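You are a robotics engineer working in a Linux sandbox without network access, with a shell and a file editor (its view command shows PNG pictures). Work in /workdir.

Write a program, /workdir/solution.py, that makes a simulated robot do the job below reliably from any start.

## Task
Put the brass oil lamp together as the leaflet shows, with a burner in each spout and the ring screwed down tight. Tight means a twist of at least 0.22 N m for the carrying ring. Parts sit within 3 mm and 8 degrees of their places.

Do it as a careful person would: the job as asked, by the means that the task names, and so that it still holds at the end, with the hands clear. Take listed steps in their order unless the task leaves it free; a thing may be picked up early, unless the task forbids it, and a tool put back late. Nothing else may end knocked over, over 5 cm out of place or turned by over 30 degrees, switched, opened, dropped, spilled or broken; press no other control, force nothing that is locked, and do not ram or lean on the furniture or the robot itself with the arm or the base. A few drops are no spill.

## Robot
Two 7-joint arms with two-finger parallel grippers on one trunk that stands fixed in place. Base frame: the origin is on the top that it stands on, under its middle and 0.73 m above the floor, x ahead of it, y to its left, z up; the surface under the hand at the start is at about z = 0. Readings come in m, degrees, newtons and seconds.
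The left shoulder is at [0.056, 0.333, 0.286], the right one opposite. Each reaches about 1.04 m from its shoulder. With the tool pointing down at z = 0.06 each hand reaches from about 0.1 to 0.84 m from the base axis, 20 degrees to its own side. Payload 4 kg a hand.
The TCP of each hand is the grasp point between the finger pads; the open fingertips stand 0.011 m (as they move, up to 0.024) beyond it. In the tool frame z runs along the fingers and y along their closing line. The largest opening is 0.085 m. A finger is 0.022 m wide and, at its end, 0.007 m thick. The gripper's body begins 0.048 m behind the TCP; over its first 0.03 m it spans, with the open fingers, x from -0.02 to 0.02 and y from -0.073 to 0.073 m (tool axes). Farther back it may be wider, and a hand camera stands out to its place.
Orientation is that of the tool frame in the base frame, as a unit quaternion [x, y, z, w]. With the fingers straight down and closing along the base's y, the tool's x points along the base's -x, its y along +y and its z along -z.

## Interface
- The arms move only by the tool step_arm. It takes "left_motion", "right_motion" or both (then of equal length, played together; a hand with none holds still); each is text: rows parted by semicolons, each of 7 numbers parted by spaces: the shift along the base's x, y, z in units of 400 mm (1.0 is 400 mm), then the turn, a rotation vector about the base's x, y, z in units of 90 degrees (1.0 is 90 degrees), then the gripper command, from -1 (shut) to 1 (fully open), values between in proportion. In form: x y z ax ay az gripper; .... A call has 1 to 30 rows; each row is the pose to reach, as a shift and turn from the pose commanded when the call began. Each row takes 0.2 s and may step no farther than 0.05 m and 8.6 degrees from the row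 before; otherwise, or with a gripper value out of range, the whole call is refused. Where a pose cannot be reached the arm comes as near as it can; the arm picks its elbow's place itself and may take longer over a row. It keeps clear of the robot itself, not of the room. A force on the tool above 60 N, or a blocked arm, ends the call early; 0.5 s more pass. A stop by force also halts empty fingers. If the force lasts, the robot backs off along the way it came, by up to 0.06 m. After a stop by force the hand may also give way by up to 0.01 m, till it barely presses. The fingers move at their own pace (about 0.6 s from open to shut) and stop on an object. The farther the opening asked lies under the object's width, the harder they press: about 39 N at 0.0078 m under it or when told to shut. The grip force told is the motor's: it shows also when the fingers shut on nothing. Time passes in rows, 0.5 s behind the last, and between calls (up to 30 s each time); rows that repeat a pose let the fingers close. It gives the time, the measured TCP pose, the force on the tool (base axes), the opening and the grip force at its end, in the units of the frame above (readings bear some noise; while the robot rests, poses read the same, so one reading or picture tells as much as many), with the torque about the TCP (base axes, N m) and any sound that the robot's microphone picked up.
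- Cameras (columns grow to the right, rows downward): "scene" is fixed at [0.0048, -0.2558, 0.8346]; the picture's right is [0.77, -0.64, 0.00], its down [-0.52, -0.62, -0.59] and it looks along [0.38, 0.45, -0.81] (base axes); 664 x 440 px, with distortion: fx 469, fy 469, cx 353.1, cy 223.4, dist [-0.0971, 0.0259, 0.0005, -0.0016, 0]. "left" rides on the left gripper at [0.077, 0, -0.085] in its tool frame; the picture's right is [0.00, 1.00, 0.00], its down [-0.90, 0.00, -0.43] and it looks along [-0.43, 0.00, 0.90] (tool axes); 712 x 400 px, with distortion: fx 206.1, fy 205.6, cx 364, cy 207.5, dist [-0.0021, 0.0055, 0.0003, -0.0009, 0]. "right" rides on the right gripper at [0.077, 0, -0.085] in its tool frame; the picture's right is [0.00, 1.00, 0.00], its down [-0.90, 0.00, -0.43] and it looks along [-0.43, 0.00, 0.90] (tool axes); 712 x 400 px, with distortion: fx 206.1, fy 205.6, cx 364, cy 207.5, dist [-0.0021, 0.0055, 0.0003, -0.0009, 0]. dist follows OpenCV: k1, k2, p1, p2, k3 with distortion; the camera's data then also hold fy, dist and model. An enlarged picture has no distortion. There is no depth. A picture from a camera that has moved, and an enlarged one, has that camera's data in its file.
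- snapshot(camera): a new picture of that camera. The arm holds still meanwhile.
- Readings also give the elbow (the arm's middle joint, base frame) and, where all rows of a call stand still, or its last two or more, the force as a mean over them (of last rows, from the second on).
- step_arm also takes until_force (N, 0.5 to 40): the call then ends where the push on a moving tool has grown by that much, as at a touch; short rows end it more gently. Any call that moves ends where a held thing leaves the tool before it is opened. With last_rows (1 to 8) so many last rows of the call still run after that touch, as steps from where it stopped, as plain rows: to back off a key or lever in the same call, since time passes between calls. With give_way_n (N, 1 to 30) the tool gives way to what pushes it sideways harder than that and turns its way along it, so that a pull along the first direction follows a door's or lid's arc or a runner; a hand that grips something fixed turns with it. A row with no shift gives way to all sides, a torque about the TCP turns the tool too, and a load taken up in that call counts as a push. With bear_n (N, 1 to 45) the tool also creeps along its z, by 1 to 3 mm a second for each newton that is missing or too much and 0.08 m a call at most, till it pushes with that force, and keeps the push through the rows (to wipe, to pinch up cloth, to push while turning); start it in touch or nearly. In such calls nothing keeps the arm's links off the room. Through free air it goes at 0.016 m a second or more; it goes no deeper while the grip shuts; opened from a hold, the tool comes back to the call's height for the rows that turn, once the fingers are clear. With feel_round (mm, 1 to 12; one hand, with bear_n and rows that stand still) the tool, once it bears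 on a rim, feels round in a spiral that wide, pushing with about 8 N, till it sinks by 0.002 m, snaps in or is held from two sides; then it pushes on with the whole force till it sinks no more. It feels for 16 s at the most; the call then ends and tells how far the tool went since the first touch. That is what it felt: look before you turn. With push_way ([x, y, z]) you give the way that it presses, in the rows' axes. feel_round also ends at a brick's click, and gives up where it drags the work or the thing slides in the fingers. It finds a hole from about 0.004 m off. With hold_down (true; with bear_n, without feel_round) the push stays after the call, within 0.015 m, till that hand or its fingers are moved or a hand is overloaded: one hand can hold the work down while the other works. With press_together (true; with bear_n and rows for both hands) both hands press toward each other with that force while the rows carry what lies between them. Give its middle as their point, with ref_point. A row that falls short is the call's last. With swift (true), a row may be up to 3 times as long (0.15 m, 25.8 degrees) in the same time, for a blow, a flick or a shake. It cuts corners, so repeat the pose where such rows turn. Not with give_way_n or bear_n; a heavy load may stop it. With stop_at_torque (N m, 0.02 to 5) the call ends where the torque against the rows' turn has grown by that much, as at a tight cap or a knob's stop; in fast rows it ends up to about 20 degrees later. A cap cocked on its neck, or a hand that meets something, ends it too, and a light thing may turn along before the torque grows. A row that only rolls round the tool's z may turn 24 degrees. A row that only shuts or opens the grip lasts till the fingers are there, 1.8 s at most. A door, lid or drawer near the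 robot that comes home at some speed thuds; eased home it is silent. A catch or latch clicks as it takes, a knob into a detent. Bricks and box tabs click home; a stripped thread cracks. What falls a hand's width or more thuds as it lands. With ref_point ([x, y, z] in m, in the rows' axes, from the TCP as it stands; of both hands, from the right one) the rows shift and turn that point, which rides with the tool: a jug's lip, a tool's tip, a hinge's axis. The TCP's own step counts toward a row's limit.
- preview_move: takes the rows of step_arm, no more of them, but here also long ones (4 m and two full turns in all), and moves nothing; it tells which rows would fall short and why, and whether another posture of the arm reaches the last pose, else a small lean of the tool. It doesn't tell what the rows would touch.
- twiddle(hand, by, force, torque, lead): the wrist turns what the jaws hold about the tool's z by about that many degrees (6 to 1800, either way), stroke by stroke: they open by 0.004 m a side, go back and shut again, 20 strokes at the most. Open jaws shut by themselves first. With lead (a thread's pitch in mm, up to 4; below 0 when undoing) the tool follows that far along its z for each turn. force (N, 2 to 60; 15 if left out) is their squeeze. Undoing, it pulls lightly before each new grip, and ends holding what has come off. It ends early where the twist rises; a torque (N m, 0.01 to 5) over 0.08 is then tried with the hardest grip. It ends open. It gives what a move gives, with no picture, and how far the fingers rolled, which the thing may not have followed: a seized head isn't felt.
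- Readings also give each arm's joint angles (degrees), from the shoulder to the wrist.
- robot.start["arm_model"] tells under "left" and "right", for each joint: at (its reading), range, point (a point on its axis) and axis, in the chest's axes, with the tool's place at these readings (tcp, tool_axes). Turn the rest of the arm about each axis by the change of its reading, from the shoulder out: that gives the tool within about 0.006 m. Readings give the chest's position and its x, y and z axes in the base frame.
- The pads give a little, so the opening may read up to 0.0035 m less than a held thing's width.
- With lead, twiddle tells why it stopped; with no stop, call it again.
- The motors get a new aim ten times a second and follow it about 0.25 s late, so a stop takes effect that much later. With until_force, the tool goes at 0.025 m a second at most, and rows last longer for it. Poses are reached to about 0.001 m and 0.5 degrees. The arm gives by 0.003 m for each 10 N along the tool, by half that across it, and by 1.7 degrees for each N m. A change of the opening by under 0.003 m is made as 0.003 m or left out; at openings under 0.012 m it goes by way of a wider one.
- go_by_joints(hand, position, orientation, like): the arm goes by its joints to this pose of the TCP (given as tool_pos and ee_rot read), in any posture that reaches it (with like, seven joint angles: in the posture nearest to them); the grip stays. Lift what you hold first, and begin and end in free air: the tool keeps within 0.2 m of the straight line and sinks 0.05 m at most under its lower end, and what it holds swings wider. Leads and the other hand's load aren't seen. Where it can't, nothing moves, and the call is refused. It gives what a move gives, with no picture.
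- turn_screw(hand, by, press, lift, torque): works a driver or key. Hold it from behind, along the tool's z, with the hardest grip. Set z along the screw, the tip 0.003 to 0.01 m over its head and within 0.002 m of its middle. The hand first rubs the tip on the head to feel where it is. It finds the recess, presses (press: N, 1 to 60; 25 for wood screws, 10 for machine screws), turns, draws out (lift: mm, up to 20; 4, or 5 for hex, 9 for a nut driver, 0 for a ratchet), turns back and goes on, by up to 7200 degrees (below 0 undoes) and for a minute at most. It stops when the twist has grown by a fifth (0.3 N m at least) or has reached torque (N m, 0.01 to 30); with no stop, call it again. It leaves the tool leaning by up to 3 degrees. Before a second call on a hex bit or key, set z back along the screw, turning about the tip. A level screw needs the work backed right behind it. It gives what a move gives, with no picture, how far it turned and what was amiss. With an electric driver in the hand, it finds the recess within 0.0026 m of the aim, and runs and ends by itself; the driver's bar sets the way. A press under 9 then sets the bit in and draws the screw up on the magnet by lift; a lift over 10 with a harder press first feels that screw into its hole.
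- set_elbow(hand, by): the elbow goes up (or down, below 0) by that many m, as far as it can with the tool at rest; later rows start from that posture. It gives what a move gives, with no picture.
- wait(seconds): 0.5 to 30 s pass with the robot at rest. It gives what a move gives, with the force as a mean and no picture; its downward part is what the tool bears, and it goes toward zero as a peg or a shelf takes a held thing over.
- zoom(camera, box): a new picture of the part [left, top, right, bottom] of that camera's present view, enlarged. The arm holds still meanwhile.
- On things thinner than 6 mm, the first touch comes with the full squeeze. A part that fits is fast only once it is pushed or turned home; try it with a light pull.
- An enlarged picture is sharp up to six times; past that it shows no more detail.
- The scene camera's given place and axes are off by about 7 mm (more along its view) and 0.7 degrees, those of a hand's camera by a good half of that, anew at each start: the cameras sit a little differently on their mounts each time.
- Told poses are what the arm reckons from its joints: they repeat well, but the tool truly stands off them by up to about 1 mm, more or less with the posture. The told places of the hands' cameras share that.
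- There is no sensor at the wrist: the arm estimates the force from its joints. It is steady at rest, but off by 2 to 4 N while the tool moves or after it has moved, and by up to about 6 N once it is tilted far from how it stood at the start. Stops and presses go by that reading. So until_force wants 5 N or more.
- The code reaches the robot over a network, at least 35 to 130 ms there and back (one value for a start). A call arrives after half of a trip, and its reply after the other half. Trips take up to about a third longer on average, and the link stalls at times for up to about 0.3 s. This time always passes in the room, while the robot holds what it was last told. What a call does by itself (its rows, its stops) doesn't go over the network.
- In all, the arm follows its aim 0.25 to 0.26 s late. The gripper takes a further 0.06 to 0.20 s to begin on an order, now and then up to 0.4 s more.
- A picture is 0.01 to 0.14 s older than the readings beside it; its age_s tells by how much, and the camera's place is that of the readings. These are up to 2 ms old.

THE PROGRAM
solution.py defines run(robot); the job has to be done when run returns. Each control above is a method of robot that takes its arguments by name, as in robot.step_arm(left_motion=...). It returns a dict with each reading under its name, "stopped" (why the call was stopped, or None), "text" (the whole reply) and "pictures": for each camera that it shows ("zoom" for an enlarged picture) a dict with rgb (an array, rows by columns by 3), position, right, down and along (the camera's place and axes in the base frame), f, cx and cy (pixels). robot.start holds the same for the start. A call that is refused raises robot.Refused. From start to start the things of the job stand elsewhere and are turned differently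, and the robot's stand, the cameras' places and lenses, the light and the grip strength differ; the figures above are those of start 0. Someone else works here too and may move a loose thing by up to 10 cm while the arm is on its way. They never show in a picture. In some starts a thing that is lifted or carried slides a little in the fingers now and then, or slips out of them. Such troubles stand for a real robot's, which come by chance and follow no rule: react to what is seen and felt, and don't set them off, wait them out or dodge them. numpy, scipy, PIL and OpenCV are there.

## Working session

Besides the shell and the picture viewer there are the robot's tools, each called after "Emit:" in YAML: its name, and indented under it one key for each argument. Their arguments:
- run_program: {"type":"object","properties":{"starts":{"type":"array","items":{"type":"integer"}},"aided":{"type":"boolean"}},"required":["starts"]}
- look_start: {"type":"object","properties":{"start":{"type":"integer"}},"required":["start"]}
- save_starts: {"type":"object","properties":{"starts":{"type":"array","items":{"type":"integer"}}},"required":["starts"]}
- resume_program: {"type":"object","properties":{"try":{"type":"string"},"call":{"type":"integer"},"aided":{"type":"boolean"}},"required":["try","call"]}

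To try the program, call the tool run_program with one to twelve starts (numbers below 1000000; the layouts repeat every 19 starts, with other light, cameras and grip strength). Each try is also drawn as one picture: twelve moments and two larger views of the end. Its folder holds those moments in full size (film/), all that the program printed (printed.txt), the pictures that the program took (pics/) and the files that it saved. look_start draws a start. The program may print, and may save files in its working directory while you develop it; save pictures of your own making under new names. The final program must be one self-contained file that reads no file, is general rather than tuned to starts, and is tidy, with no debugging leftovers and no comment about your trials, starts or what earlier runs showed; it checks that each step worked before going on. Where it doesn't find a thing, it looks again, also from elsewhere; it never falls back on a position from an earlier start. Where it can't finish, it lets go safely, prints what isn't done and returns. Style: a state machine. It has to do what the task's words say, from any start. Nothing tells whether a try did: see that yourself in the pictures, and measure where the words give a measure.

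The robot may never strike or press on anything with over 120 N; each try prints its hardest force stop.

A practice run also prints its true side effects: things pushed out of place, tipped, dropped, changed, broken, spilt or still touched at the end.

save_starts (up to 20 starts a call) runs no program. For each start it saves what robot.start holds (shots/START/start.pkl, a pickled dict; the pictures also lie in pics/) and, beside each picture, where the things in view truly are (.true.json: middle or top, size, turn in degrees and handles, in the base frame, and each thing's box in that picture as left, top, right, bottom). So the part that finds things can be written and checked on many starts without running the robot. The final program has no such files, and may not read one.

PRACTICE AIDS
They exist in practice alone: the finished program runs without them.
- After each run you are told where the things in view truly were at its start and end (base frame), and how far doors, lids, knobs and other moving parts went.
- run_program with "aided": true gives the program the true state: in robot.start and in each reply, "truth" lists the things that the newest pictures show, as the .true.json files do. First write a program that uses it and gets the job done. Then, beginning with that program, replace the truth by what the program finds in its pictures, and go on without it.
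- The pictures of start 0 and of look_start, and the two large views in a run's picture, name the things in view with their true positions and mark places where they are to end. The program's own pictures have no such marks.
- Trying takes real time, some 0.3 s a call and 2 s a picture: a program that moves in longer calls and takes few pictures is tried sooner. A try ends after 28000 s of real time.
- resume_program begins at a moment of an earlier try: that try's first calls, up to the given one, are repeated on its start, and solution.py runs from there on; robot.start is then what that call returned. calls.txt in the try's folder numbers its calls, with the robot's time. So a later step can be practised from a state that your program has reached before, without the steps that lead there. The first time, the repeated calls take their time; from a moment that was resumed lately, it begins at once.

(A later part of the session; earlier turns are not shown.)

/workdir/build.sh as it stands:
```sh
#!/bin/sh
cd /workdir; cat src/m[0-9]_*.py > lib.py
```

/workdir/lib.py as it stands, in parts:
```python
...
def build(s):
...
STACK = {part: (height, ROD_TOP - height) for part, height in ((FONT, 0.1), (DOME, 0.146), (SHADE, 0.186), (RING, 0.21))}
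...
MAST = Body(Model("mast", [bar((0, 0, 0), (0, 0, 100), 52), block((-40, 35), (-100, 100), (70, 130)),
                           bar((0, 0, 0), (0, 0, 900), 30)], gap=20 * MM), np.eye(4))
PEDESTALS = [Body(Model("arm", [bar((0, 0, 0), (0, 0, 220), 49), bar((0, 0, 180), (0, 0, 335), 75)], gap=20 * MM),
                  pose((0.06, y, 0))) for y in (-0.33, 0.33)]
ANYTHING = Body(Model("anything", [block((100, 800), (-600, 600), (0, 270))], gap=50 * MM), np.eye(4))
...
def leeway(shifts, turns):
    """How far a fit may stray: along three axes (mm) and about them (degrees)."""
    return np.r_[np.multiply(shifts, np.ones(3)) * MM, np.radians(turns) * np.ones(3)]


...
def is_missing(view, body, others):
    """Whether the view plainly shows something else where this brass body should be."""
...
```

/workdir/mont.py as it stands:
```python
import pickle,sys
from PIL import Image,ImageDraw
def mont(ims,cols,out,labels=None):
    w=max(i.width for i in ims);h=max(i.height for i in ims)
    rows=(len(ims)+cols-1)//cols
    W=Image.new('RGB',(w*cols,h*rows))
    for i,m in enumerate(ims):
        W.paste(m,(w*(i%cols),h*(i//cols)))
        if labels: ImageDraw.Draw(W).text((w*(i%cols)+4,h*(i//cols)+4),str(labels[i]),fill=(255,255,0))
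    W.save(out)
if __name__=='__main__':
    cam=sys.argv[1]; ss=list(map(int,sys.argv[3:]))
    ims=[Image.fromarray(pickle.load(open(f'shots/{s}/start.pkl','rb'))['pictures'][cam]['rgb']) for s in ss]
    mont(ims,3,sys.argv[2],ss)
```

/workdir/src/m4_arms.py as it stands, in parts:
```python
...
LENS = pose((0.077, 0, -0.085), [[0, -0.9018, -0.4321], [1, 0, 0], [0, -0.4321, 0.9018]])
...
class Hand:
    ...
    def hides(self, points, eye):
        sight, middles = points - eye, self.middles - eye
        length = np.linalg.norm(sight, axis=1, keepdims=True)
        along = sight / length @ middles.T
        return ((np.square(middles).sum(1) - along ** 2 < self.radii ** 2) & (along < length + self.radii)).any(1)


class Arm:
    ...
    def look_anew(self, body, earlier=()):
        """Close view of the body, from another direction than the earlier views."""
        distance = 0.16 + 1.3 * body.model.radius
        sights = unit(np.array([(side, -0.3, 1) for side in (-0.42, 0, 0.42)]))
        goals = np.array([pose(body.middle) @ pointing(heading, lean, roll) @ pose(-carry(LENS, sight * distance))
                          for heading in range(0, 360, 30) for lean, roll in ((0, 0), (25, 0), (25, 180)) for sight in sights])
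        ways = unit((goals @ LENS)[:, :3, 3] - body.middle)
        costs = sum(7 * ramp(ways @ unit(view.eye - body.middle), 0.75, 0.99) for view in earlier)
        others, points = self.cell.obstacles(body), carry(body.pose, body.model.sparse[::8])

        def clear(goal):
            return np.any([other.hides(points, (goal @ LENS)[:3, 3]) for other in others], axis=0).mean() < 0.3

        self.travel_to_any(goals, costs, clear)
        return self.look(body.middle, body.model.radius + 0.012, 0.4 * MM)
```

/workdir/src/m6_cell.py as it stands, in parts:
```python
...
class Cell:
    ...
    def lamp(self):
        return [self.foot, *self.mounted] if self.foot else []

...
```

```bash
cd /workdir; cat src/m5_grips.py src/m6_cell.py
```

```text
# ---------------------------------------------------------------- choosing a grip

PLAY = 7 * MM
RELEASE = 5 * MM
STAND_OFF = 0.07


@dataclass
class Hold:
    """A stretch of a part that the pads can squeeze (mm): its ends, the closing direction and the width.

    With straight, the fingers have to come along the part's axis.
    """
    start: tuple
    end: tuple
    across: tuple
    width: float
    cost: float = 0.0
    straight: bool = False

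    def grips(self, tilt, flip, depth, side):
        """Tool poses in the part's frame, with the stretch's middle that deep between the pads and that far aside."""
        across = unit(np.array(self.across, float))
        down = np.array([1.0, 0.0, 0.0]) if across[2] else -UP
        frame = pose(np.add(self.start, self.end) * MM / 2, np.c_[np.cross(across, down), across, down])
        grips = frame @ turns("y", tilt) @ turns("z", 180 * flip)
        grips[:, :3, 3] += side[:, None] * grips[:, :3, 0] + (depth[:, None] - fingertip(self.width * MM)) * grips[:, :3, 2]
        return grips

    def covered(self, grips):
        """Share of the stretch that lies well between the pads."""
        points = (np.linspace(self.start, self.end, 9) * MM - grips[:, None, :3, 3]) @ grips[:, :3, :3]
        depth = fingertip(self.width * MM) - points[..., 2]
        return ramp(np.minimum(np.minimum(depth, 0.037 - depth), 0.011 - np.abs(points[..., 0])), 0, 3 * MM).mean(1)


HOLDS = {
    FONT: [Hold((0, 0, 14), (0, 0, 31), (1, 1, 0), 52)],
    BURNER: [Hold((0, 0, 15), (0, 0, 26), (0, 1, 0), 16), Hold((0, 0, 17), (0, 0, 17), (0, 0, 1), 34, 3)],
    DOME: [Hold((0, 0, 20), (0, 0, 33), (0, 1, 0), 24), Hold((-6, 0, 20), (6, 0, 20), (0, 0, 1), 40, 3)],
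    SHADE: [Hold((0, 0, 4), (0, 0, 24), (0, 1, 0), 26), Hold((63.6, 0, 27), (63.6, 0, 43), (1, 0, 0), 2, 2),
            Hold((0, -8, 12), (0, 8, 12), (0, 0, 1), 24, 3)],
    RING: [Hold((0, -4, 42), (0, 4, 42), (1, 0, 0), 42), Hold((0, -4, 31.5), (0, 4, 31.5), (0, 0, 1), 63, 3),
           Hold((0, 0, 6), (0, 0, 19), (1, 0, 0), 19, 3), Hold((0, 0, 46), (0, 0, 63), (0, 1, 0), 8, 3)],
}
SCREW_HOLD = Hold((0, 0, 46), (0, 0, 63), (0, 1, 0), 8, straight=True)


@dataclass
class Seat:
    """Where a part is to go.  entry: how far above that it first meets its guide.

    folds: at how many turns about the vertical it may sit (0: at any).
    """
    pose: np.ndarray
    entry: float = 0.0
    folds: int = 0


@dataclass
class Plan:
    """How to move a part: by which hand and hold, the tool's pose on the part, and the part's pose at its seat."""
    cost: float
    hand: str
    hold: Hold
    grip: np.ndarray
    seat: Seat


def wary_balls(width, rough):
    """The gripper, swollen the more the farther from its tips.  With rough, only its outermost corners."""
    width = min(width, WIDEST)
    balls = gripper_balls(width).copy()
    balls[:, 3] += 0.05 * (fingertip(width) - balls[:, 2])
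    if not rough:
        return balls
    ways = unit(np.array([(x, y, z) for x in (-1, 1) for y in (-1, 1) for z in (-1, 0.5, 1.2, 5)]))
    tips = (balls[:, 3] < 2 * MM) & (np.abs(balls[:, 0]) > 9 * MM)
    return balls[np.union1d((ways @ balls[:, :3].T + balls[:, 3]).argmax(1), np.flatnonzero(tips))]


class GripSearch:
    """Random search for a grip by one hold that suits both the part's present place and its seat.

    A candidate is a row of tilt, flip, depth, side, the spin at the part and the spin at the seat.
    """

    def __init__(self, part, hold, seat, others, hand_costs):
        self.part, self.hold, self.seat, self.hand_costs = part, hold, seat, hand_costs
        self.others = [body for body in others if body is not part]

    def poses(self, rows):
        """The grips before and after their spin, and the part at its seat."""
        def spins(angles, folds):
            return turns("z", np.round(angles * folds / 360) * 360 / folds if folds else angles)

        bare = self.hold.grips(*rows[:, :4].T)
        seats = pose(self.seat.pose[:3, 3]) @ spins(rows[:, 5], self.seat.folds) @ pose(axes=self.seat.pose[:3, :3])
        return bare, spins(rows[:, 4], self.part.model.folds) @ bare, seats

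    def gaps(self, picks, places, rough):
        """How near the gripper comes to anything, at the part and at the seat."""
        def gap(tools, play, bodies):
            return clearance(tools, wary_balls(self.hold.width * MM + 2 * play, rough), bodies, 6 * MM)

        at_part = [gap(picks, PLAY, self.others), gap(picks, 0, self.others), gap(picks, RELEASE, [self.part])]
        at_seat = [gap(places, 0, self.others)]
        if not rough:
            backs = [pose((0, 0, -back)) for back in (0, 0.025, 0.06)]
            at_part += [gap(picks @ back, PLAY, [*self.others, self.part]) for back in backs[1:]]
            at_seat += [gap(places @ back, RELEASE, self.others) for back in backs]
            at_seat += [gap(pose(UP * rise) @ places, 0, self.others) for rise in np.arange(0.02, self.seat.entry + 0.03, 0.025)]
        return np.array([np.min(at_part, axis=0), np.min(at_seat, axis=0)])

    def costs(self, rows, rough):
        """Cost of each candidate for each hand."""
        bare, grips, seats = self.poses(rows)
        ends = np.array([self.part.pose @ grips, seats @ grips])
        leans, covered = np.degrees(np.arccos(np.clip(-ends[:, :, 2, 2], -1, 1))), self.hold.covered(bare)
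        gaps = self.gaps(*ends, rough)
        costs = (self.hold.cost + 8 * (1 - covered) ** 2 + 60 * ramp(covered, 0.33, 0) + (rows[:, 3] / 0.011) ** 2
                 + 1.5 * ramp(-ends[1, :, 2, 0], 0.3, 0.9) + (np.square(leans / 60) + 30 * ramp(leans, 72, 100)).sum(0)
                 + (5 * ramp(gaps, 5 * MM, 0) ** 2 + 30 * np.sqrt(np.maximum(1 - gaps / MM, 0))).sum(0))
        if rough:
            return costs[None]
        return np.array([costs + self.hand_costs[hand] + np.minimum(strain_along(hand, ends[:, :, None]).min(-1), 30).sum(0)
                         + 8 * ramp(-np.sign(SHOULDERS[hand][1]) * ends[:, :, 1, 3], 0.1, 0.35).sum(0) for hand in HANDS])

    def evolve(self, rows, keeps, rough, rng):
        """Keeps the best of several kinds and varies them, a few times over; gives rows and costs, the best first."""
        steps = [0, 0, 3 * MM, 0, 25, 50] if self.hold.straight else [10, 0, 3 * MM, 3 * MM, 25, 50]
        costs = self.costs(rows, rough).min(0)
        for keep, spread in zip(keeps, np.geomspace(1, 0.3, len(keeps))):
            kinds = np.c_[rows[:, 0] // 45, rows[:, 1], rows[:, 4:] % 360 // 90]
            order = varied_best(-costs, kinds, 4)[:keep]
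            young = np.repeat(rows[order], 6, axis=0)
            young += rng.normal(size=young.shape) * (rng.random(young.shape) < 0.5) * spread * steps
            rows, costs = np.concatenate([rows[order], young]), np.r_[costs[order], self.costs(young, rough).min(0)]
        order = varied_best(-costs, np.c_[rows[:, 1], rows[:, [0, 4, 5]] % 360 // (15, 45, 45)], 4)
        return rows[order], costs[order]

    def best(self, limit, rng):
        """The best plan, if it costs less than the limit."""
        rows = rng.uniform([-180, 0, 0, -0.01, 0, 0], [180, 2, 0.02, 0.01, 360, 360], (4000, 6))
        rows[:, 1] //= 1
        rows[:, [0, 3]] *= not self.hold.straight
        rows, costs = self.evolve(rows, (200, 200, 200, 200, 200), True, rng)
        if costs[0] > limit + 3:
            return None
        rows, costs = self.evolve(rows[:200], (24, 18, 12, 8, 5), False, rng)
        _, (grip,), (seat,) = self.poses(rows[:1])
        hand = HANDS[self.costs(rows[:1], False).argmin()]
        log("   grip", self.part.model.name, self.hold.width, "cost %.1f" % costs[0], hand, "gap", self.gaps((self.part.pose @ grip)[None], (seat @ grip)[None], False).ravel() * 1e3, np.round(rows[0] * [1, 1, 1e3, 1e3, 1, 1]), "cover %.2f" % self.hold.covered(self.poses(rows[:1])[0])[0])
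        return Plan(costs[0], hand, self.hold, grip, Seat(seat, self.seat.entry, self.seat.folds)) if costs[0] < limit else None


def plan_move(part, holds, seats, others, hand_costs, limit, rng):
    """A cheap way to bring the part to one of the seats, or None if all cost more than the limit."""
    best = None
    for hold in holds:
        for seat in seats:
            if best is None or best.cost > hold.cost + 9:
                best = GripSearch(part, hold, seat, others, hand_costs).best(best.cost if best else limit, rng) or best
    return best


# ---------------------------------------------------------------- the work place

LEAFLET_ORDER = [FONT, BURNER, BURNER, BURNER, BURNER, DOME, SHADE, RING]
SEARCH_ORDER = [FONT, SHADE, DOME, RING, BURNER]
STATIONS = np.array([(0.33, 0.33), (0.39, 0.11)])
SEAT_SLACK = leeway((1, 1, 1), (0.3, 0.3, 8))


class Cell:
    """The robot, and all that is known to stand on the table."""

    def __init__(self, robot):
        self.robot, self.readings = robot, dict(robot.start)
        self.arms = {hand: Arm(self, hand) for hand in HANDS}
        self.active = None
        self.rng = np.random.default_rng(0)
        self.surveys = 0
        self.furniture = []
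        self.foot = None
        self.mounted = []
        self.loose = []

    def call(self, name, **arguments):
        self.readings.update(getattr(self.robot, name)(**arguments))
        return self.readings

    def lamp(self):
        return [self.foot, *self.mounted] if self.foot else []

    def on_lamp(self, model):
        return [body for body in self.mounted if body.model is model]

    def unmounted(self):
        return LEAFLET_ORDER[len(self.mounted):]

    def obstacles(self, *without):
        bodies = [MAST, *PEDESTALS, *(self.furniture or [ANYTHING]), *self.lamp(), *self.loose]
        return [body for body in bodies if body not in without]

    def round_the_lamp(self):
        """The room where the lamp might stand if someone has pushed it."""
        top = 0.276 if self.on_lamp(RING) else 0.236 if self.on_lamp(SHADE) else 0.226
        return [Body(ROOM, pose((*self.foot.pose[:2, 3], top)))] if self.foot else []

    def seats(self, model):
        """The free places on the lamp for such a part."""
        height, entry = STACK[model]
        if model is BURNER:
            spouts = [self.mounted[0].pose @ quarter @ pose((SPOUT_REACH, 0, height)) for quarter in QUARTERS]
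            return [Seat(spout, entry) for spout in spouts
                    if all(apart(spout, burner.pose)[0] > 0.02 for burner in self.on_lamp(BURNER))]
        axes = self.mounted[0].pose[:3, :3] if model is SHADE else None
        return [Seat(pose(self.foot.pose[:3, 3] + UP * height, axes), entry, 4 if model is SHADE else 0)]

    def free_spots(self, part):
        """Places on the bare table with room around them, the handiest first."""
        spots = np.array([(x, y, 0.01) for x in np.arange(0.16, 0.5, 0.02) for y in np.arange(-0.56, 0.57, 0.02)])
        room = np.min([body.distance(spots) for body in self.obstacles(part)], axis=0) - part.model.radius
        reach = np.min([np.abs(np.linalg.norm((spots - shoulder)[:, :2], axis=1) - 0.37) for shoulder in SHOULDERS.values()], axis=0)
        scores = np.minimum(room, 0.06) - 0.3 * reach - 0.03 * np.linalg.norm(spots - part.middle, axis=1)
        order = varied_best(scores, (spots / 0.15).round(), 0.03)
        return [spots[k] * (1, 1, 0) for k in order if room[k] > 0.015][:4]

    # ---- sharing the table between the arms

    def park(self, arm):
        arm.travel(shifted(pointing(180 + 45 * arm.side), (0.3, 0.62 * arm.side, 0.38)))

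    def park_both(self):
        for arm in self.arms.values():
            arm.rise(0.38)
        for arm in sorted(self.arms.values(), key=lambda arm: -abs(arm.tool[1, 3])):
            self.park(arm)
        self.active = None

    def use(self, hand):
        """One arm works at a time; the other waits beside the table."""
        arm = self.arms[hand]
        if self.active not in (None, arm):
            self.park(self.active)
        self.active = arm
        return arm

    def use_for(self, body):
        """The arm on the body's side; in the middle, the one that is at work."""
        side = body.middle[1] + (0.07 * self.active.side if self.active else 0)
        return self.use("left" if side > 0 else "right")

    # ---- keeping track of things

    def check_surroundings(self, view, spot):
        for body in self.lamp()[:2] + [body for body in self.loose if np.linalg.norm((body.middle - spot)[:2]) < 0.2]:
            if is_missing(view, body, self.obstacles(body)):
                raise Trouble(f"the {body.model.name} has been moved")

    def follow(self, body, views, slack=None):
        """Refines the body's pose with the views, of which the last is new."""
        others = self.obstacles(body)
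        seen, agrees = fit_pose(views[-1:], body, 3 * MM, leeway(2, 2) if slack is None else slack, others)
        if agrees < FAIR:
            log("   lost", body.model.name, agrees)
            raise Trouble(f"the {body.model.name} is not where it was")
        new, both = fit_pose(views, seen, 2 * MM, slack, others)
        log("   follow", body.model.name, "%.2f %.2f" % (agrees, both), (new.middle - body.middle) * 1e3, "%.1f deg" % apart(new.pose, body.pose)[1])
        change = new.pose @ inverse(body.pose)
        for moved in self.lamp() if body in self.lamp() else [body]:
            moved.pose = change @ moved.pose
        return change

    def close_views(self, arm, body, count, earlier=()):
        views = list(earlier)
        for _ in range(count):
            views.append(arm.look_anew(body, views))
        return views

    def inspect(self, part):
        """Measures a loose part closely from several sides, and gives the views."""
        arm, views = self.use_for(part), []
        others = self.obstacles(part)
        for count, enough in ((2, SURE), (1, FAIR)):
            views = self.close_views(arm, part, count, views)
            fits = [fit_pose(views, part, 4 * MM, others=others)]
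            if fits[0][1] < SURE:
                brass = [body for body in others if body.model.stuff == "brass" and body.model in STACK or body is self.foot]
                fits.append(best_match(part.model, Evidence(views, "brass", brass), others, self.rng, around(part, 0.05)))
            body, agrees = max(fits, key=lambda fit: fit[1])
            log("inspect", part.model.name, [round(f[1], 2) for f in fits], body and (body.middle * 1e3), body and round(tilt_of(body.pose), 1))
            if agrees > 0.45:
                part.pose = body.pose
            if agrees > enough:
                return views
        self.loose.remove(part)
        raise Trouble(f"the {part.model.name} is not where it was")

    def calibrate(self, arm):
        """Looks at the foot from all round, which tells how the hand's camera sits."""
        views = self.close_views(arm, self.foot, 6)
        for view in views:
            view.doubt = 0.2 * MM
        foot, agrees = fit_pose(views, self.foot, 12 * MM, ON_TABLE, self.mounted, sway=leeway(6, 0.5))
        log("calibrate", arm.hand, fmt(views[0].mount), foot.pose[:3, 3] * 1e3, agrees)
        if agrees < SURE:
            raise Trouble("the foot is not where it was")
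        arm.mount, arm.calibrated, self.foot.pose = views[0].mount, True, foot.pose

    def find_foot(self, views):
        if self.foot:
            foot, agrees = fit_pose(views, self.foot, 3 * MM, others=self.mounted)
            if agrees > FAIR:
                return
        foot = find(FOOT, views, [], self.rng)
        if foot is None:
            raise Trouble("the foot is not to be seen")
        for body in self.mounted:
            body.pose = shifted(body.pose, (foot.pose - self.foot.pose)[:3, 3])
        self.foot = foot

    def find_furniture(self, views):
        if self.furniture and all(fit_pose(views, body, 3 * MM, others=self.obstacles(body))[1] > 0.5 for body in self.furniture):
            return
        found = []
        for model in (LEAFLET, BURNER_BOARD, PEGGED_BOARD):
            body = find(model, views, found + (self.lamp() if model is LEAFLET else []), self.rng)
            if body is None:
                raise Trouble(f"the {model.name} is not to be seen")
            found.append(body)
        facing = [board.pose @ turn("z", 0 if board.pose[:3, 0] @ found[0].pose[:3, 0] > 0 else 180) for board in found[1:]]
        facing.sort(key=lambda frame: frame[:3, 3] @ found[0].pose[:3, 1])
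        self.furniture = [found[0], Body(BURNER_BOARD, facing[0]), Body(PEGGED_BOARD, facing[1])]

    def find_loose(self, views):
        """Keeps the loose parts that are still in place and searches for the rest."""
        fits = [fit_pose(views, body, 2 * MM, leeway(2, 3), self.obstacles(body)) for body in self.loose]
        self.loose = [body for body, (_, agrees) in zip(self.loose, fits) if agrees > 0.7]
        held = [arm.held for arm in self.arms.values() if arm.held]
        for model in SEARCH_ORDER:
            for _ in range(self.unmounted().count(model) - sum(body.model is model for body in self.loose + held)):
                body = find(model, views, [self.furniture[0], *self.lamp(), *self.loose], self.rng)
                log("found", model.name, body and (body.middle * 1e3), body and round(tilt_of(body.pose)))
                self.loose += [body] if body else []

    def read_lamp(self, arm):
        """Sees which parts sit on the foot, in the leaflet's order."""
        before, views = self.mounted, self.close_views(arm, self.foot, 3)
        self.follow(self.foot, views, ON_TABLE)
        self.mounted = []
        for model in dict.fromkeys(LEAFLET_ORDER):
            if model is not self.unmounted()[0]:
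                break
            for seat in self.seats(model):
                known = [body for body in before if body.model is model]
                others = self.lamp() + [body for body in before if body.model is not model and body.model in self.unmounted()]
                spins = np.arange(0, 360 / model.folds, 12) if model.folds else [0]
                rises = np.arange(0, seat.entry + MM, 4 * MM) if model is RING else [0]
                guesses = [Body(model, shifted(seat.pose, UP * rise) @ turn("z", spin)) for rise in rises for spin in spins]
                body, agrees = best_fit(views, (known if model.folds else []) + guesses, 4 * MM, SEAT_SLACK, others)
                log("   on lamp?", model.name, "%.2f" % agrees, body.pose[:3, 3] * 1e3, "%.0f" % yaw_of(body.pose))
                if agrees > (0.45 if len(known) > len(self.on_lamp(model)) else 0.7):
                    self.mounted.append(body)

    def survey(self, lamp_changed):
        """Looks over the whole table with both hands, each time from somewhat other places."""
        stations = STATIONS + self.rng.uniform(-1, 1, STATIONS.shape) * min(0.03 * self.surveys, 0.07)
        self.surveys += 1
        views = []
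        for arm in sorted(self.arms.values(), key=lambda arm: arm is not self.active):
            self.use(arm.hand).rise()
            own = []
            for x, y in stations:
                arm.travel(shifted(pointing(180), (x, y * arm.side, HIGH)))
                own.append(arm.panorama())
            views += own
            self.find_foot(views)
            if not arm.calibrated:
                self.calibrate(arm)
                for view in own:
                    view.remount(arm.mount)
        self.find_furniture(views)
        if lamp_changed:
            self.read_lamp(self.active)
        self.find_loose(views)
```

```bash
cd /workdir; cat src/m7_job.py src/m9_dev.py src/main_dev.py; cat dev.py tplan.py
```

```text
# ---------------------------------------------------------------- the job

TOUCH = 7.0
HOVER = 0.025
MOST_TROUBLES = 14
IN_HAND = leeway((4, 0.5, 4), (2, 10, 2))


class State(Enum):
    CLEAR, SURVEY, CHOOSE, PLAN, PICK, AIM, INSERT, RELEASE, SCREW, CHECK, RECOVER, GIVE_UP, DONE = range(13)


class Job:
    """The state machine.  Each state is the method of its name, which gives the next state or raises Trouble."""

    def __init__(self, robot):
        self.cell = Cell(robot)
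        self.arm = self.part = self.move = None
        self.views = []
        self.onto_lamp = self.lamp_touched = self.tight = False
        self.troubles = []

    def run(self, state=State.CLEAR):
        while state is not State.DONE:
            TAG[0] = state.name; log("==", state.name); checkpoint(self, state)
            try:
                state = getattr(self, state.name.lower())()
            except (Trouble, self.cell.robot.Refused) as trouble:
                log("TROUBLE", trouble)
                self.troubles.append(f"{state.name.lower()}: {trouble}")
                state = State.RECOVER if len(self.troubles) < MOST_TROUBLES else State.GIVE_UP

    def clear(self):
        self.cell.park_both()
        return State.SURVEY

    def survey(self):
        self.cell.survey(self.lamp_touched)
        return State.CHOOSE

    def choose(self):
        """Takes the leaflet's next step; of the burners, the one that lies most awkwardly."""
        if not self.cell.unmounted():
            return State.CHECK
        model = self.cell.unmounted()[0]
        parts = [body for body in self.cell.loose if body.model is model]
        if not parts:
            raise Trouble(f"no {model.name} is to be seen")
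        self.part = max(parts, key=lambda body: tilt_of(body.pose) + 60 * len(self.troubles) * self.cell.rng.random())
        self.views = self.cell.inspect(self.part)
        return State.PLAN

    def plan(self):
        """Straight onto the lamp if one grip serves; otherwise to a free spot first, upright if possible."""
        cell, part = self.cell, self.part
        hand_costs = {hand: 0 if arm is cell.active else 1.5 for hand, arm in cell.arms.items()}
        seats = sorted(cell.seats(part.model), key=lambda seat: -seat.pose[0, 3])
        spots = cell.free_spots(part)
        as_it_lies = shifted(part.pose, -np.r_[part.middle[:2], part.lowest])
        ways = [([SCREW_HOLD] if part.model is RING else HOLDS[part.model], seats),
                (HOLDS[part.model], [Seat(pose(spot)) for spot in spots]),
                (HOLDS[part.model], [Seat(shifted(as_it_lies, spot)) for spot in spots])]
        self.move, limit = None, 24
        for k, (holds, seats) in enumerate(ways):
            move = plan_move(part, holds, seats, cell.obstacles(), hand_costs, limit - 8 * bool(self.move), cell.rng)
            if move:
                self.move, self.onto_lamp, limit = move, k == 0, move.cost
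                if limit < 13:
                    break
        if self.move is None:
            raise Trouble(f"no way to grip the {part.model.name}")
        log("plan", part.model.name, self.onto_lamp, self.move.hand, "%.1f" % self.move.cost, self.move.seat.pose[:3, 3] * 1e3, round(tilt_of(self.move.seat.pose)))
        return State.PICK

    def pick(self):
        cell, part, hold = self.cell, self.part, self.move.hold
        arm = self.arm = cell.use(self.move.hand)
        arm.set_opening(hold.width * MM + 2 * PLAY)

        def behind(distance):
            return part.pose @ self.move.grip @ pose((0, 0, -distance))

        planned = Body(part.model, part.pose)
        arm.travel(behind(STAND_OFF), strain_along(arm.hand, np.array([behind(STAND_OFF), behind(0)])))
        for nearer in (0.03, 0.012):
            self.views.append(arm.look(part.middle, part.model.radius + 0.008))
            cell.follow(part, self.views)
            if misfit(part, planned) > 3 * MM:
                return State.PLAN
            arm.move(behind(nearer))
        stopped = arm.follow([*line(arm.tool, behind(0), 2.5 * MM), behind(0)], until_force=TOUCH)
        log("   at grip", fmt(inverse(behind(0)) @ arm.tool), arm.reading("contact_force"))
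        if not stopped:
            arm.set_opening(0)
        width = arm.reading("width")
        log("   shut", width, arm.reading("gripper_force"), arm.reading("contact_force"), fmt(inverse(behind(0)) @ arm.tool))
        if stopped or not -5 * MM < width - hold.width * MM < 2 * MM:
            arm.set_opening(hold.width * MM + 2 * PLAY)
            arm.slide(behind(STAND_OFF))
            raise Trouble(f"the fingers did not get round the {part.model.name}")
        cell.loose.remove(part)
        arm.held, arm.held_width = Body(part.model, inverse(self.move.grip)), width
        start = arm.tool
        arm.follow([shifted(start, UP * rise * MM) for rise in (2, 5, 10, 18, 30, 45, 55, 60, 60, 60)])
        self.see_load()
        return State.AIM

    def see_load(self):
        """Measures how the part sits between the fingers."""
        arm = self.arm
        load, tool = arm.load, arm.tool
        view = arm.look(load.middle, load.model.radius + 0.008, 0.01 * MM)
        view.blockers.pop()
        pinch = tool @ pose((0, 0, 0.012))
        slips = [np.eye(4)] + [pose(self.cell.rng.normal(size=3) * (4 * MM, 0, 4 * MM)) @ turn("y", self.cell.rng.normal() * 15)
                               for _ in range(30)]
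        guesses = [Body(load.model, pinch @ slip @ inverse(pinch) @ load.pose) for slip in slips]
        seen, agrees = best_fit([view], guesses, 3 * MM, IN_HAND, frame=pinch, enough=0.75)
        log("   in hand", load.model.name, "%.2f" % agrees, fmt(inverse(pinch) @ seen.pose @ inverse(load.pose) @ pinch), arm.reading("width"))
        if agrees < 0.5:
            raise Trouble(f"the {load.model.name} is not to be made out between the fingers")
        arm.held.pose = inverse(tool) @ seen.pose

    def tool_above_seat(self, height):
        return shifted(self.move.seat.pose @ inverse(self.arm.held.pose), UP * height)

    def aim(self):
        """Carries the part above its seat, and measures the lamp and the part from there."""
        cell, arm, seat = self.cell, self.arm, self.move.seat
        hover = self.tool_above_seat(seat.entry + HOVER)
        sides = [shifted(hover, side * unit(np.cross(np.cross(UP, hover[:3, 1]), UP)) + UP * 0.01) for side in (0.035, -0.035)]
        sides = [side for side in sides if clearance(side[None], arm.balls(), cell.obstacles())[0] > 0.012 and self.onto_lamp]
        stands = [*sides, hover]
        arm.travel(stands[0], strain_along(arm.hand, np.array([hover, self.tool_above_seat(0)])))
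        if self.onto_lamp:
            target, views = cell.mounted[0] if self.part.model is BURNER else cell.foot, []
            for stand in stands:
                if stand is not stands[0]:
                    arm.move(stand)
                views.append(arm.look(seat.pose[:3, 3] + UP * (seat.entry - 0.02), 0.07))
            seat.pose = cell.follow(target, views, leeway((3, 3, 1), (0.01, 0.01, 3))) @ seat.pose
        self.see_load()
        return State.INSERT

    def lower(self, height, step, aside=(0, 0, 0)):
        """Goes down until the part is that high above its seat or touches; gives its height then."""
        self.arm.slide(shifted(self.tool_above_seat(height), aside), step, until_force=TOUCH)
        reached = self.arm.load.pose[2, 3] - self.move.seat.pose[2, 3]
        log("   lower", "%.1f -> %.1f" % (height * 1e3, reached * 1e3), (self.arm.load.pose - self.move.seat.pose)[:2, 3] * 1e3, self.arm.reading("contact_force"), self.arm.reading("ft_torque"))
        return reached

    def insert(self):
        arm, entry = self.arm, self.move.seat.entry
        self.lamp_touched |= self.onto_lamp
        if self.part.model is RING and self.onto_lamp:
            return State.SCREW
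        aside = np.zeros(3)
        if entry:
            for aside in PECKS:
                arm.home_in(shifted(self.tool_above_seat(entry + 3 * MM), aside))
                if self.lower(entry - 6 * MM, 1 * MM, aside) < entry - 4 * MM:
                    break
                arm.slide(shifted(arm.tool, UP * 5 * MM))
            else:
                raise Trouble(f"the {self.part.model.name} did not find its way in")
        if self.lower(4 * MM, 4 * MM, aside) > 7 * MM or self.lower(-4 * MM, 1 * MM, aside) > 2.5 * MM:
            raise Trouble(f"the {self.part.model.name} stuck above its seat")
        return State.RELEASE

    def release(self):
        cell, arm, part, seat = self.cell, self.arm, self.part, self.move.seat
        arm.follow([shifted(arm.tool, UP * 1.5 * MM)] * 2)
        arm.held, part.pose = None, seat.pose
        arm.set_opening(self.move.hold.width * MM + 2 * RELEASE)
        (cell.mounted if self.onto_lamp else cell.loose).append(part)
        start = arm.tool
        arm.follow([start @ pose((0, 0, -back * MM)) for back in (3, 8, 16, 28, 42, 54, 60, 60, 60, 60)])
        if self.onto_lamp:
            view = arm.look(part.middle, part.model.radius + 0.008)
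            seen, agrees = fit_pose([view], part, 3 * MM, SEAT_SLACK, cell.obstacles(part))
            log("   seated", part.model.name, "%.2f" % agrees, (seen.pose - part.pose)[:3, 3] * 1e3, "%.1f deg" % apart(seen.pose, part.pose)[1])
            if agrees < 0.5 or apart(seen.pose, part.pose)[0] > 2.5 * MM:
                raise Trouble(f"the {part.model.name} does not sit right")
            part.pose = part.pose @ turn("z", yaw_of(inverse(part.pose) @ seen.pose))
        return State.CHOOSE

    def screw(self):
        return State.DONE

    def check(self):
        return State.DONE

    def recover(self):
        return State.DONE

    def give_up(self):
        return State.DONE


PECKS = [np.zeros(3)] + [radius * MM * np.array([np.cos(angle), np.sin(angle), 0])
                         for radius, count in ((1.7, 6), (3.3, 11)) for angle in np.arange(count) * 2 * np.pi / count]


import pickle, sys, time, traceback, glob, io, os
np.set_printoptions(precision=2, suppress=True, linewidth=200)
PICS, TAG, CELL, T0, CALLS, MARKS = [], [""], [], time.time(), [0], {}
def log(*a): print("%6.1f %4d %3d" % (CELL[0].readings["time_s"] if CELL else 0, time.time() - T0, CALLS[0]), *a, flush=True)
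def fmt(T):
    s = step_of(T); return "%s mm %s deg" % (s[:3] * 1e3, np.degrees(s[3:]))
def record(arm, picture):
    jpg = cv2.imencode(".jpg", picture["rgb"], [cv2.IMWRITE_JPEG_QUALITY, 96, cv2.IMWRITE_JPEG_SAMPLING_FACTOR, cv2.IMWRITE_JPEG_SAMPLING_FACTOR_444])[1]
    PICS.append(dict(picture, rgb=jpg, hand=arm.hand, tool=arm.tool, width=float(arm.reading("width")), truth=arm.cell.readings.get("truth"),
                     name=TAG[0], mount=arm.mount, cast=arm.cast, time=arm.cell.readings["time_s"], held=arm.held and (arm.held.model.name, arm.load.pose),
                     bodies=[(b.model.name, b.pose.copy()) for b in arm.cell.obstacles()]))
MODELS = {m.name: m for m in [*M.values(), BURNER_BOARD, PEGGED_BOARD, LEAFLET]}
class Saver(pickle.Pickler):
    def persistent_id(self, o):
        if isinstance(o, Model): return o.name
        if isinstance(o, View): return "view"
        if CELL and o is CELL[0].robot: return "robot"
        if CELL and o is CELL[0].readings: return "readings"
        if isinstance(o, type) and o.__name__ in ("Job", "Cell", "Arm", "Body", "Plan", "Seat", "Hold"): return "class " + o.__name__
class Loader(pickle.Unpickler):
    robot = None
    def persistent_load(self, k):
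        if k.startswith("class "): return globals()[k[6:]]
        return {"view": None, "robot": self.robot, "readings": dict(self.robot.start) if self.robot else {}}.get(k, MODELS.get(k))
def checkpoint(job, state):
    f = io.BytesIO(); Saver(f).dump(job)
    r = job.cell.readings
    MARKS[CALLS[0], state.name] = (f.getvalue(), r["time_s"], {k: v for k, v in r.items() if k not in ("pictures", "truth", "text")})
def restore(blob, robot=None):
    l = Loader(io.BytesIO(blob)); l.robot = robot; return l.load()
class Counted:
    def __init__(self, robot): self._r = robot; self.start = robot.start; self.Refused = robot.Refused
    def __getattr__(self, k):
        def call(**a):
            CALLS[0] += 1; return getattr(self._r, k)(**a)
        return call
def developed(work):
    def run(robot):
        sys.stdout = open("log.txt", "w", buffering=1)
        robot = Counted(robot); job, state = Job(robot), State.CLEAR
        try:
            if robot.start["time_s"] > 0:
                name, CALLS[0], state = open("/workdir/resume.txt").read().split(); CALLS[0] = int(CALLS[0])
                blob, t, r = pickle.load(open(f"/workdir/runs/{name}/marks.pkl", "rb"))[CALLS[0], state]
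                job, state = restore(blob, robot), State[state]; job.views = []
                for k, v in Job(robot).__dict__.items(): job.__dict__.setdefault(k, v)
                job.cell.readings = {**r, **robot.start}; print("resumed", name, t, robot.start["time_s"])
            CELL.append(job.cell); work(job, state)
            print("end t=%d mounted=%d tight=%s troubles=%s" % (job.cell.readings["time_s"], len(job.cell.mounted), job.tight, job.troubles), file=sys.__stdout__)
        except Exception: traceback.print_exc(file=sys.stdout); print("CRASH", traceback.format_exc()[-300:], file=sys.__stdout__)
        finally:
            pickle.dump(PICS, open("views.pkl", "wb")); pickle.dump(MARKS, open("marks.pkl", "wb"))
    return run

@developed
def run(job, state):
    job.run(state)
from lib import *
import pickle
from PIL import Image
from mont import mont
np.set_printoptions(precision=2,suppress=True,linewidth=170)
def load(run):
    V=pickle.load(open(f"runs/{run}/views.pkl","rb"))
    for v in V:
        if v["rgb"].ndim<3: v["rgb"]=cv2.imdecode(v["rgb"],1)
    return V
def draw(view,bodies,z=1,others=()):
    im=cv2.resize(view.rgb.astype('u1'),None,fx=z,fy=z,interpolation=cv2.INTER_CUBIC)
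    for b in bodies:
        e=visible_edges(view,b,[o for o in [*bodies,*others] if o is not b])
        for p,o in zip(e[1],e[3]): cv2.circle(im,tuple(np.round(((p+0.5)*z-0.5)*16).astype(int)),12,(255,0,0) if o else (0,80,255),-1,cv2.LINE_AA,4)
    return Image.fromarray(im)
NAMES={'lamp foot':'foot','lamp font':'font','wick burner':'burner','font dome':'dome','shade holder':'shade','carrying ring':'ring'}
def truth_of(v,key,near=None):
    c=[t for t in v['truth'] if NAMES.get(t['name'])==key]
    if near is not None: c.sort(key=lambda t:np.linalg.norm(np.array(t['centre'])-near))
    return c[0]
def guess(model,t,views,reach=4*MM,verbose=False):
    """pose from truth (centre,tilt) by trying tilt directions"""
    best=None
    for az in (range(0,360,20) if t['tilt']>3 else [0]):
      for spin in ([0] if model.folds==0 else range(0,360//model.folds,30) if t['tilt']>3 else [t['yaw']]):
        T=turn('z',az)@turn('y',t['tilt'])@turn('z',spin);T[:3,3]=np.array(t['centre'])-T[:3,:3]@model.middle
        b=Body(model,T);pts=carry(T,model.sparse);s=0
        for v in views:
            p=v.project(pts);ok=v.shows(p);p=p[ok].astype(int);s+=cv2.GaussianBlur(v.masks['brass'],(0,0),5)[p[:,1],p[:,0]].sum()
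        best=(best or [])+[(s,b)]
    best.sort(key=lambda x:-x[0])
    r=[fit_pose(views,b,reach) for s,b in best[:4]]
    return max(r,key=lambda x:x[1])

def views_of(V,mounts=None,casts=None,doubt=0.2*MM):
    casts=casts or {}
    return [View(v,(mounts or {}).get(v['hand'],np.eye(4)),casts.get(v['hand'],(-0.12,0.12)),doubt) for v in V]
def calibrated(V,M):
    mounts={};casts={}
    for h in HANDS:
        P=[v for v in V if v['hand']==h and v['name']=='pano'];C=[v for v in V if v['hand']==h and v['name']=='cal']
        if not C: continue
        casts[h]=table_hue((P or C)[0]['rgb']);t=truth_of(C[0],'foot')['centre']
        mounts[h]=fit_mount(views_of(C,None,casts),Body(M['foot'],pose((*t[:2],0))))[0]
    return mounts,casts

import lib
def sets(runs,key):
    """(views, body, others) for each closely viewed thing of this kind"""
    out=[]
    for run in runs:
        V=load(run)
        for tag in sorted({v['name'] for v in V if v['name'].endswith(M[key].name) and v['name'][0].isdigit()}):
            P=[v for v in V if v['name']==tag]
            vs=[]
            for v in P:
                w=View(v,v['mount'],v['cast'],0.4*MM);w.blockers=[Hand(v['tool'],v['width'])];vs.append(w)
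            models={m.name:m for m in [*M.values(),BURNER_BOARD,PEGGED_BOARD,LEAFLET]}
            bodies=[Body(models[n],T) for n,T in V[-1]['bodies'] if n in models]
            aim=vs[-1].eye+unit(vs[-1].rays(vs[-1].size/2))*0.2
            b=min((b for b in bodies if b.model is M[key]),key=lambda b:sum(np.linalg.norm(w.project(b.middle)-w.size/2) for w in vs))
            out.append([vs,b,[o for o in bodies if o is not b],run,truth_of(V[0],key,b.middle) if any(NAMES.get(t['name'])==key for t in V[0]['truth']) else None])
    return out
def crop(view,b,size=330,others=(),over=True):
    c=view.project(b.middle);r=b.model.radius*view.scale(b.middle)*1.15;z=size/(2*r)
    im=draw(view,[b] if over else [],z,others)
    x,y=(c+0.5)*z
    return im.crop((int(x-size/2),int(y-size/2),int(x+size/2),int(y+size/2)))
RUNS=['017_start0','017_start3','017_start4','017_start16']
from dev import *
import time,sys,lib
out=[];lib.log=lambda *a:out.append(' '.join(map(str,a)))
for run in sys.argv[1:]:
    V=load(run);bodies=[Body(MODELS[n],T) for n,T in max(V,key=lambda v:len(v['bodies']))['bodies'] if n in MODELS]
    class R: start={}
    c=Cell(R);c.furniture=bodies[:3];c.foot=bodies[3];c.loose=bodies[4:]
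    j=Job(R);j.cell=c;print(run)
    for m in LEAFLET_ORDER:
        j.part=[b for b in c.loose if b.model is m][0];t=time.time();tilt=round(tilt_of(j.part.pose));out.clear();txt=[]
        try:
          for n in range(4):
            j.plan();txt.append([l for l in out if 'cost %.1f'%j.move.cost in l][-1].split('grip')[1]+' -> %s'%('lamp' if j.onto_lamp else 'table %d'%tilt_of(j.move.seat.pose)))
            j.part.pose=j.move.seat.pose;c.active=c.arms[j.move.hand]
            if j.onto_lamp: break
        except Trouble as e: txt.append(str(e));j.part.pose=c.seats(m)[0].pose
        c.loose.remove(j.part);c.mounted.append(j.part)
        if tilt>10 or len(txt)>1 or j.move.cost>5: print('  tilt',tilt,'%.1fs'%(time.time()-t),'\n        '.join(txt))
```

```bash
cd /workdir; cat > mk.sh <<'E'
#!/bin/sh
./build.sh; cat lib.py src/main_dev.py > solution.py; python3 -c "import ast;ast.parse(open('solution.py').read())"
E
chmod +x mk.sh; ./mk.sh; ls runs | tail -5
```

```text
016_start4
017_start0
017_start16
017_start3
017_start4
```

Emit:
run_program:
  starts: [0,4]
  aided: true

```text
start 0: the program ran to its end; ended at 25 s after 17 calls; force stops 0; side effects: none; picture: runs/018_start0/film.png
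truly, at the start (base frame, m): lamp foot middle [0.395, 0.141, 0.111], turned -68.0 degrees; lamp font middle [0.315, 0.383, 0.039], turned -50.0 degrees; wick burner middle [0.387, 0.028, 0.017], turned -94.0 degrees; wick burner middle [0.167, -0.033, 0.017], turned 49.0 degrees; wick burner middle [0.34, -0.008, 0.023], turned -90.0 degrees; wick burner middle [0.34, -0.06, 0.023], turned -90.0 degrees; font dome middle [0.503, 0.41, 0.036], turned 105.0 degrees; shade holder middle [0.395, -0.09, 0.04], turned 93.0 degrees; carrying ring middle [0.301, -0.157, 0.013], turned 84.0 degrees; burner board middle [0.385, -0.06, 0.013], turned -90.0 degrees; pegged board middle [0.385, 0.36, 0.013], turned -90.0 degrees; lamp leaflet middle [0.606, 0.15, 0.133], turned -90.0 degrees
truly, at the end (base frame, m): lamp foot middle [0.395, 0.141, 0.111], turned -68.0 degrees; lamp font middle [0.315, 0.383, 0.039], turned -50.0 degrees; wick burner middle [0.387, 0.028, 0.017], turned -94.0 degrees; wick burner middle [0.167, -0.033, 0.017], turned 49.0 degrees; wick burner middle [0.34, -0.008, 0.023], turned -90.0 degrees; wick burner middle [0.34, -0.06, 0.023], turned -90.0 degrees; font dome middle [0.503, 0.41, 0.036], turned 105.0 degrees; shade holder middle [0.395, -0.09, 0.04], turned 93.0 degrees; carrying ring middle [0.301, -0.157, 0.013], turned 84.0 degrees; lamp leaflet middle [0.606, 0.15, 0.133], turned -90.0 degrees; burner board middle [0.385, -0.06, 0.013], turned -90.0 degrees
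end t=24 mounted=0 tight=False troubles=['survey: no free pose for the left arm']

start 4: the program ran to its end; ended at 25 s after 17 calls; force stops 0; side effects: none; picture: runs/018_start4/film.png
truly, at the start (base frame, m): lamp foot middle [0.312, 0.102, 0.111], turned -128.0 degrees; lamp font middle [0.25, 0.383, 0.039], turned 117.0 degrees; wick burner middle [0.204, -0.022, 0.017], turned 11.0 degrees; wick burner middle [0.106, -0.075, 0.017], turned 173.0 degrees; wick burner middle [0.29, -0.058, 0.023], turned -90.0 degrees; wick burner middle [0.319, -0.256, 0.017], turned -53.0 degrees; font dome middle [0.42, 0.31, 0.036], turned -90.0 degrees; shade holder middle [0.417, -0.231, 0.021], turned -6.0 degrees; carrying ring middle [0.285, -0.178, 0.024], turned 151.0 degrees; lamp leaflet middle [0.556, 0.1, 0.133], turned -90.0 degrees; pegged board middle [0.335, 0.31, 0.013], turned -90.0 degrees; burner board middle [0.335, -0.11, 0.013], turned -90.0 degrees
truly, at the end (base frame, m): lamp foot middle [0.312, 0.102, 0.111], turned -128.0 degrees; lamp font middle [0.25, 0.383, 0.039], turned 117.0 degrees; wick burner middle [0.204, -0.022, 0.017], turned 11.0 degrees; wick burner middle [0.106, -0.075, 0.017], turned 173.0 degrees; wick burner middle [0.29, -0.058, 0.023], turned -90.0 degrees; wick burner middle [0.319, -0.256, 0.017], turned -53.0 degrees; font dome middle [0.42, 0.31, 0.036], turned -90.0 degrees; shade holder middle [0.417, -0.231, 0.021], turned -6.0 degrees; carrying ring middle [0.285, -0.178, 0.024], turned 151.0 degrees; lamp leaflet middle [0.556, 0.1, 0.133], turned -90.0 degrees
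end t=24 mounted=0 tight=False troubles=['survey: no free pose for the left arm']
```

```bash
cd /workdir; python3 - <<'E'
import re
p='src/m6_cell.py';s=open(p).read()
s=s.replace('''    def obstacles(self, *without):
        bodies = [MAST, *PEDESTALS, *(self.furniture or [ANYTHING]), *self.lamp(), *self.loose]
        return [body for body in bodies if body not in without]
''','''    def things(self, *without):
        return [body for body in (*self.furniture, *self.lamp(), *self.loose) if body not in without]

    def obstacles(self, *without):
        return [MAST, *PEDESTALS, *([] if self.furniture else [ANYTHING]), *self.things(*without)]
''')
s=s.replace("is_missing(view, body, self.obstacles(body))","is_missing(view, body, self.things(body))").replace("others = self.obstacles(body)","others = self.things(body)").replace("others = self.obstacles(part)","others = self.things(part)").replace("others=self.obstacles(body)","others=self.things(body)").replace("leeway(2, 3), self.obstacles(body))","leeway(2, 3), self.things(body))")
s=s.replace('''brass = [body for body in others if body.model.stuff == "brass" and body.model in STACK or body is self.foot]''','''brass = [body for body in others if body.model.stuff == "brass"]''')
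open(p,'w').write(s)
p='src/m4_arms.py';s=open(p).read()
s=s.replace("others, points = self.cell.obstacles(body)","others, points = self.cell.things(body)")
s=s.replace("return np.any([other.hides(points, (goal @ LENS)[:3, 3]) for other in others], axis=0).mean() < 0.3","return np.mean(np.any([other.hides(points, (goal @ LENS)[:3, 3]) for other in others], axis=0)) < 0.3")
open(p,'w').write(s)
p='src/m7_job.py';s=open(p).read()
s=s.replace("SEAT_SLACK, cell.obstacles(part))","SEAT_SLACK, cell.things(part))")
open(p,'w').write(s)
E
./mk.sh; cat runs/018_start0/log.txt
```

```text
   0.0    0   0 == CLEAR
  10.0    5   4   travel left 30 0 [-93.1  14.8 -56.4  82.9  12.7  88.6  -7.6] None
  18.5   10   6   travel right 33 0 [-14.2   9.7  44.5  84.9  -6.6  88.3  13.5] None
  18.5   10   6 == SURVEY
  21.9   12   8   travel left 7 0 [-81.9 -13.5 -61.   89.6 -11.8  97.2  20.1] None
  24.7   16  13   travel left 6 0 [-100.1  -28.9  -92.3   71.5  -30.1  104.9   -1.1] None
  24.7   18  17 TROUBLE no free pose for the left arm
  24.7   18  17 == RECOVER
```

Emit:
run_program:
  starts: [0,4]
  aided: true

```text
start 0: the program ran to its end; ended at 185 s after 108 calls; force stops 0; side effects: velon font is still touched; picture: runs/019_start0/film.png
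truly, at the start (base frame, m): lamp foot middle [0.395, 0.141, 0.111], turned -68.0 degrees; lamp font middle [0.315, 0.383, 0.039], turned -50.0 degrees; wick burner middle [0.387, 0.028, 0.017], turned -94.0 degrees; wick burner middle [0.167, -0.033, 0.017], turned 49.0 degrees; wick burner middle [0.34, -0.008, 0.023], turned -90.0 degrees; wick burner middle [0.34, -0.06, 0.023], turned -90.0 degrees; font dome middle [0.503, 0.41, 0.036], turned 105.0 degrees; shade holder middle [0.395, -0.09, 0.04], turned 93.0 degrees; carrying ring middle [0.301, -0.157, 0.013], turned 84.0 degrees; burner board middle [0.385, -0.06, 0.013], turned -90.0 degrees; pegged board middle [0.385, 0.36, 0.013], turned -90.0 degrees; lamp leaflet middle [0.606, 0.15, 0.133], turned -90.0 degrees
truly, at the end (base frame, m): lamp foot middle [0.395, 0.141, 0.111], turned -68.0 degrees; lamp font middle [0.396, 0.141, 0.23], turned 18.0 degrees; wick burner middle [0.387, 0.028, 0.017], turned -94.0 degrees; wick burner middle [0.167, -0.033, 0.017], turned 49.0 degrees; wick burner middle [0.34, -0.008, 0.023], turned -90.0 degrees; wick burner middle [0.34, -0.06, 0.023], turned -90.0 degrees; font dome middle [0.503, 0.41, 0.036], turned 105.0 degrees; shade holder middle [0.395, -0.09, 0.04], turned 93.0 degrees; carrying ring middle [0.301, -0.157, 0.013], turned 84.0 degrees; lamp leaflet middle [0.606, 0.15, 0.133], turned -90.0 degrees; burner board middle [0.385, -0.06, 0.013], turned -90.0 degrees; pegged board middle [0.385, 0.36, 0.013], turned -90.0 degrees
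end t=184 mounted=0 tight=False troubles=['insert: the font stuck above its seat']

start 4: the program ran to its end; ended at 78 s after 53 calls; force stops 0; side effects: none; picture: runs/019_start4/film.png
truly, at the start (base frame, m): lamp foot middle [0.312, 0.102, 0.111], turned -128.0 degrees; lamp font middle [0.25, 0.383, 0.039], turned 117.0 degrees; wick burner middle [0.204, -0.022, 0.017], turned 11.0 degrees; wick burner middle [0.106, -0.075, 0.017], turned 173.0 degrees; wick burner middle [0.29, -0.058, 0.023], turned -90.0 degrees; wick burner middle [0.319, -0.256, 0.017], turned -53.0 degrees; font dome middle [0.42, 0.31, 0.036], turned -90.0 degrees; shade holder middle [0.417, -0.231, 0.021], turned -6.0 degrees; carrying ring middle [0.285, -0.178, 0.024], turned 151.0 degrees; lamp leaflet middle [0.556, 0.1, 0.133], turned -90.0 degrees; pegged board middle [0.335, 0.31, 0.013], turned -90.0 degrees; burner board middle [0.335, -0.11, 0.013], turned -90.0 degrees
truly, at the end (base frame, m): lamp foot middle [0.312, 0.102, 0.111], turned -128.0 degrees; lamp font middle [0.25, 0.383, 0.039], turned 117.0 degrees; wick burner middle [0.204, -0.022, 0.017], turned 11.0 degrees; wick burner middle [0.106, -0.075, 0.017], turned 173.0 degrees; wick burner middle [0.29, -0.058, 0.023], turned -90.0 degrees; wick burner middle [0.319, -0.256, 0.017], turned -53.0 degrees; font dome middle [0.42, 0.31, 0.036], turned -90.0 degrees; shade holder middle [0.417, -0.231, 0.021], turned -6.0 degrees; carrying ring middle [0.285, -0.178, 0.024], turned 151.0 degrees
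end t=78 mounted=0 tight=False troubles=['survey: the right arm did not arrive: out of reach']
```

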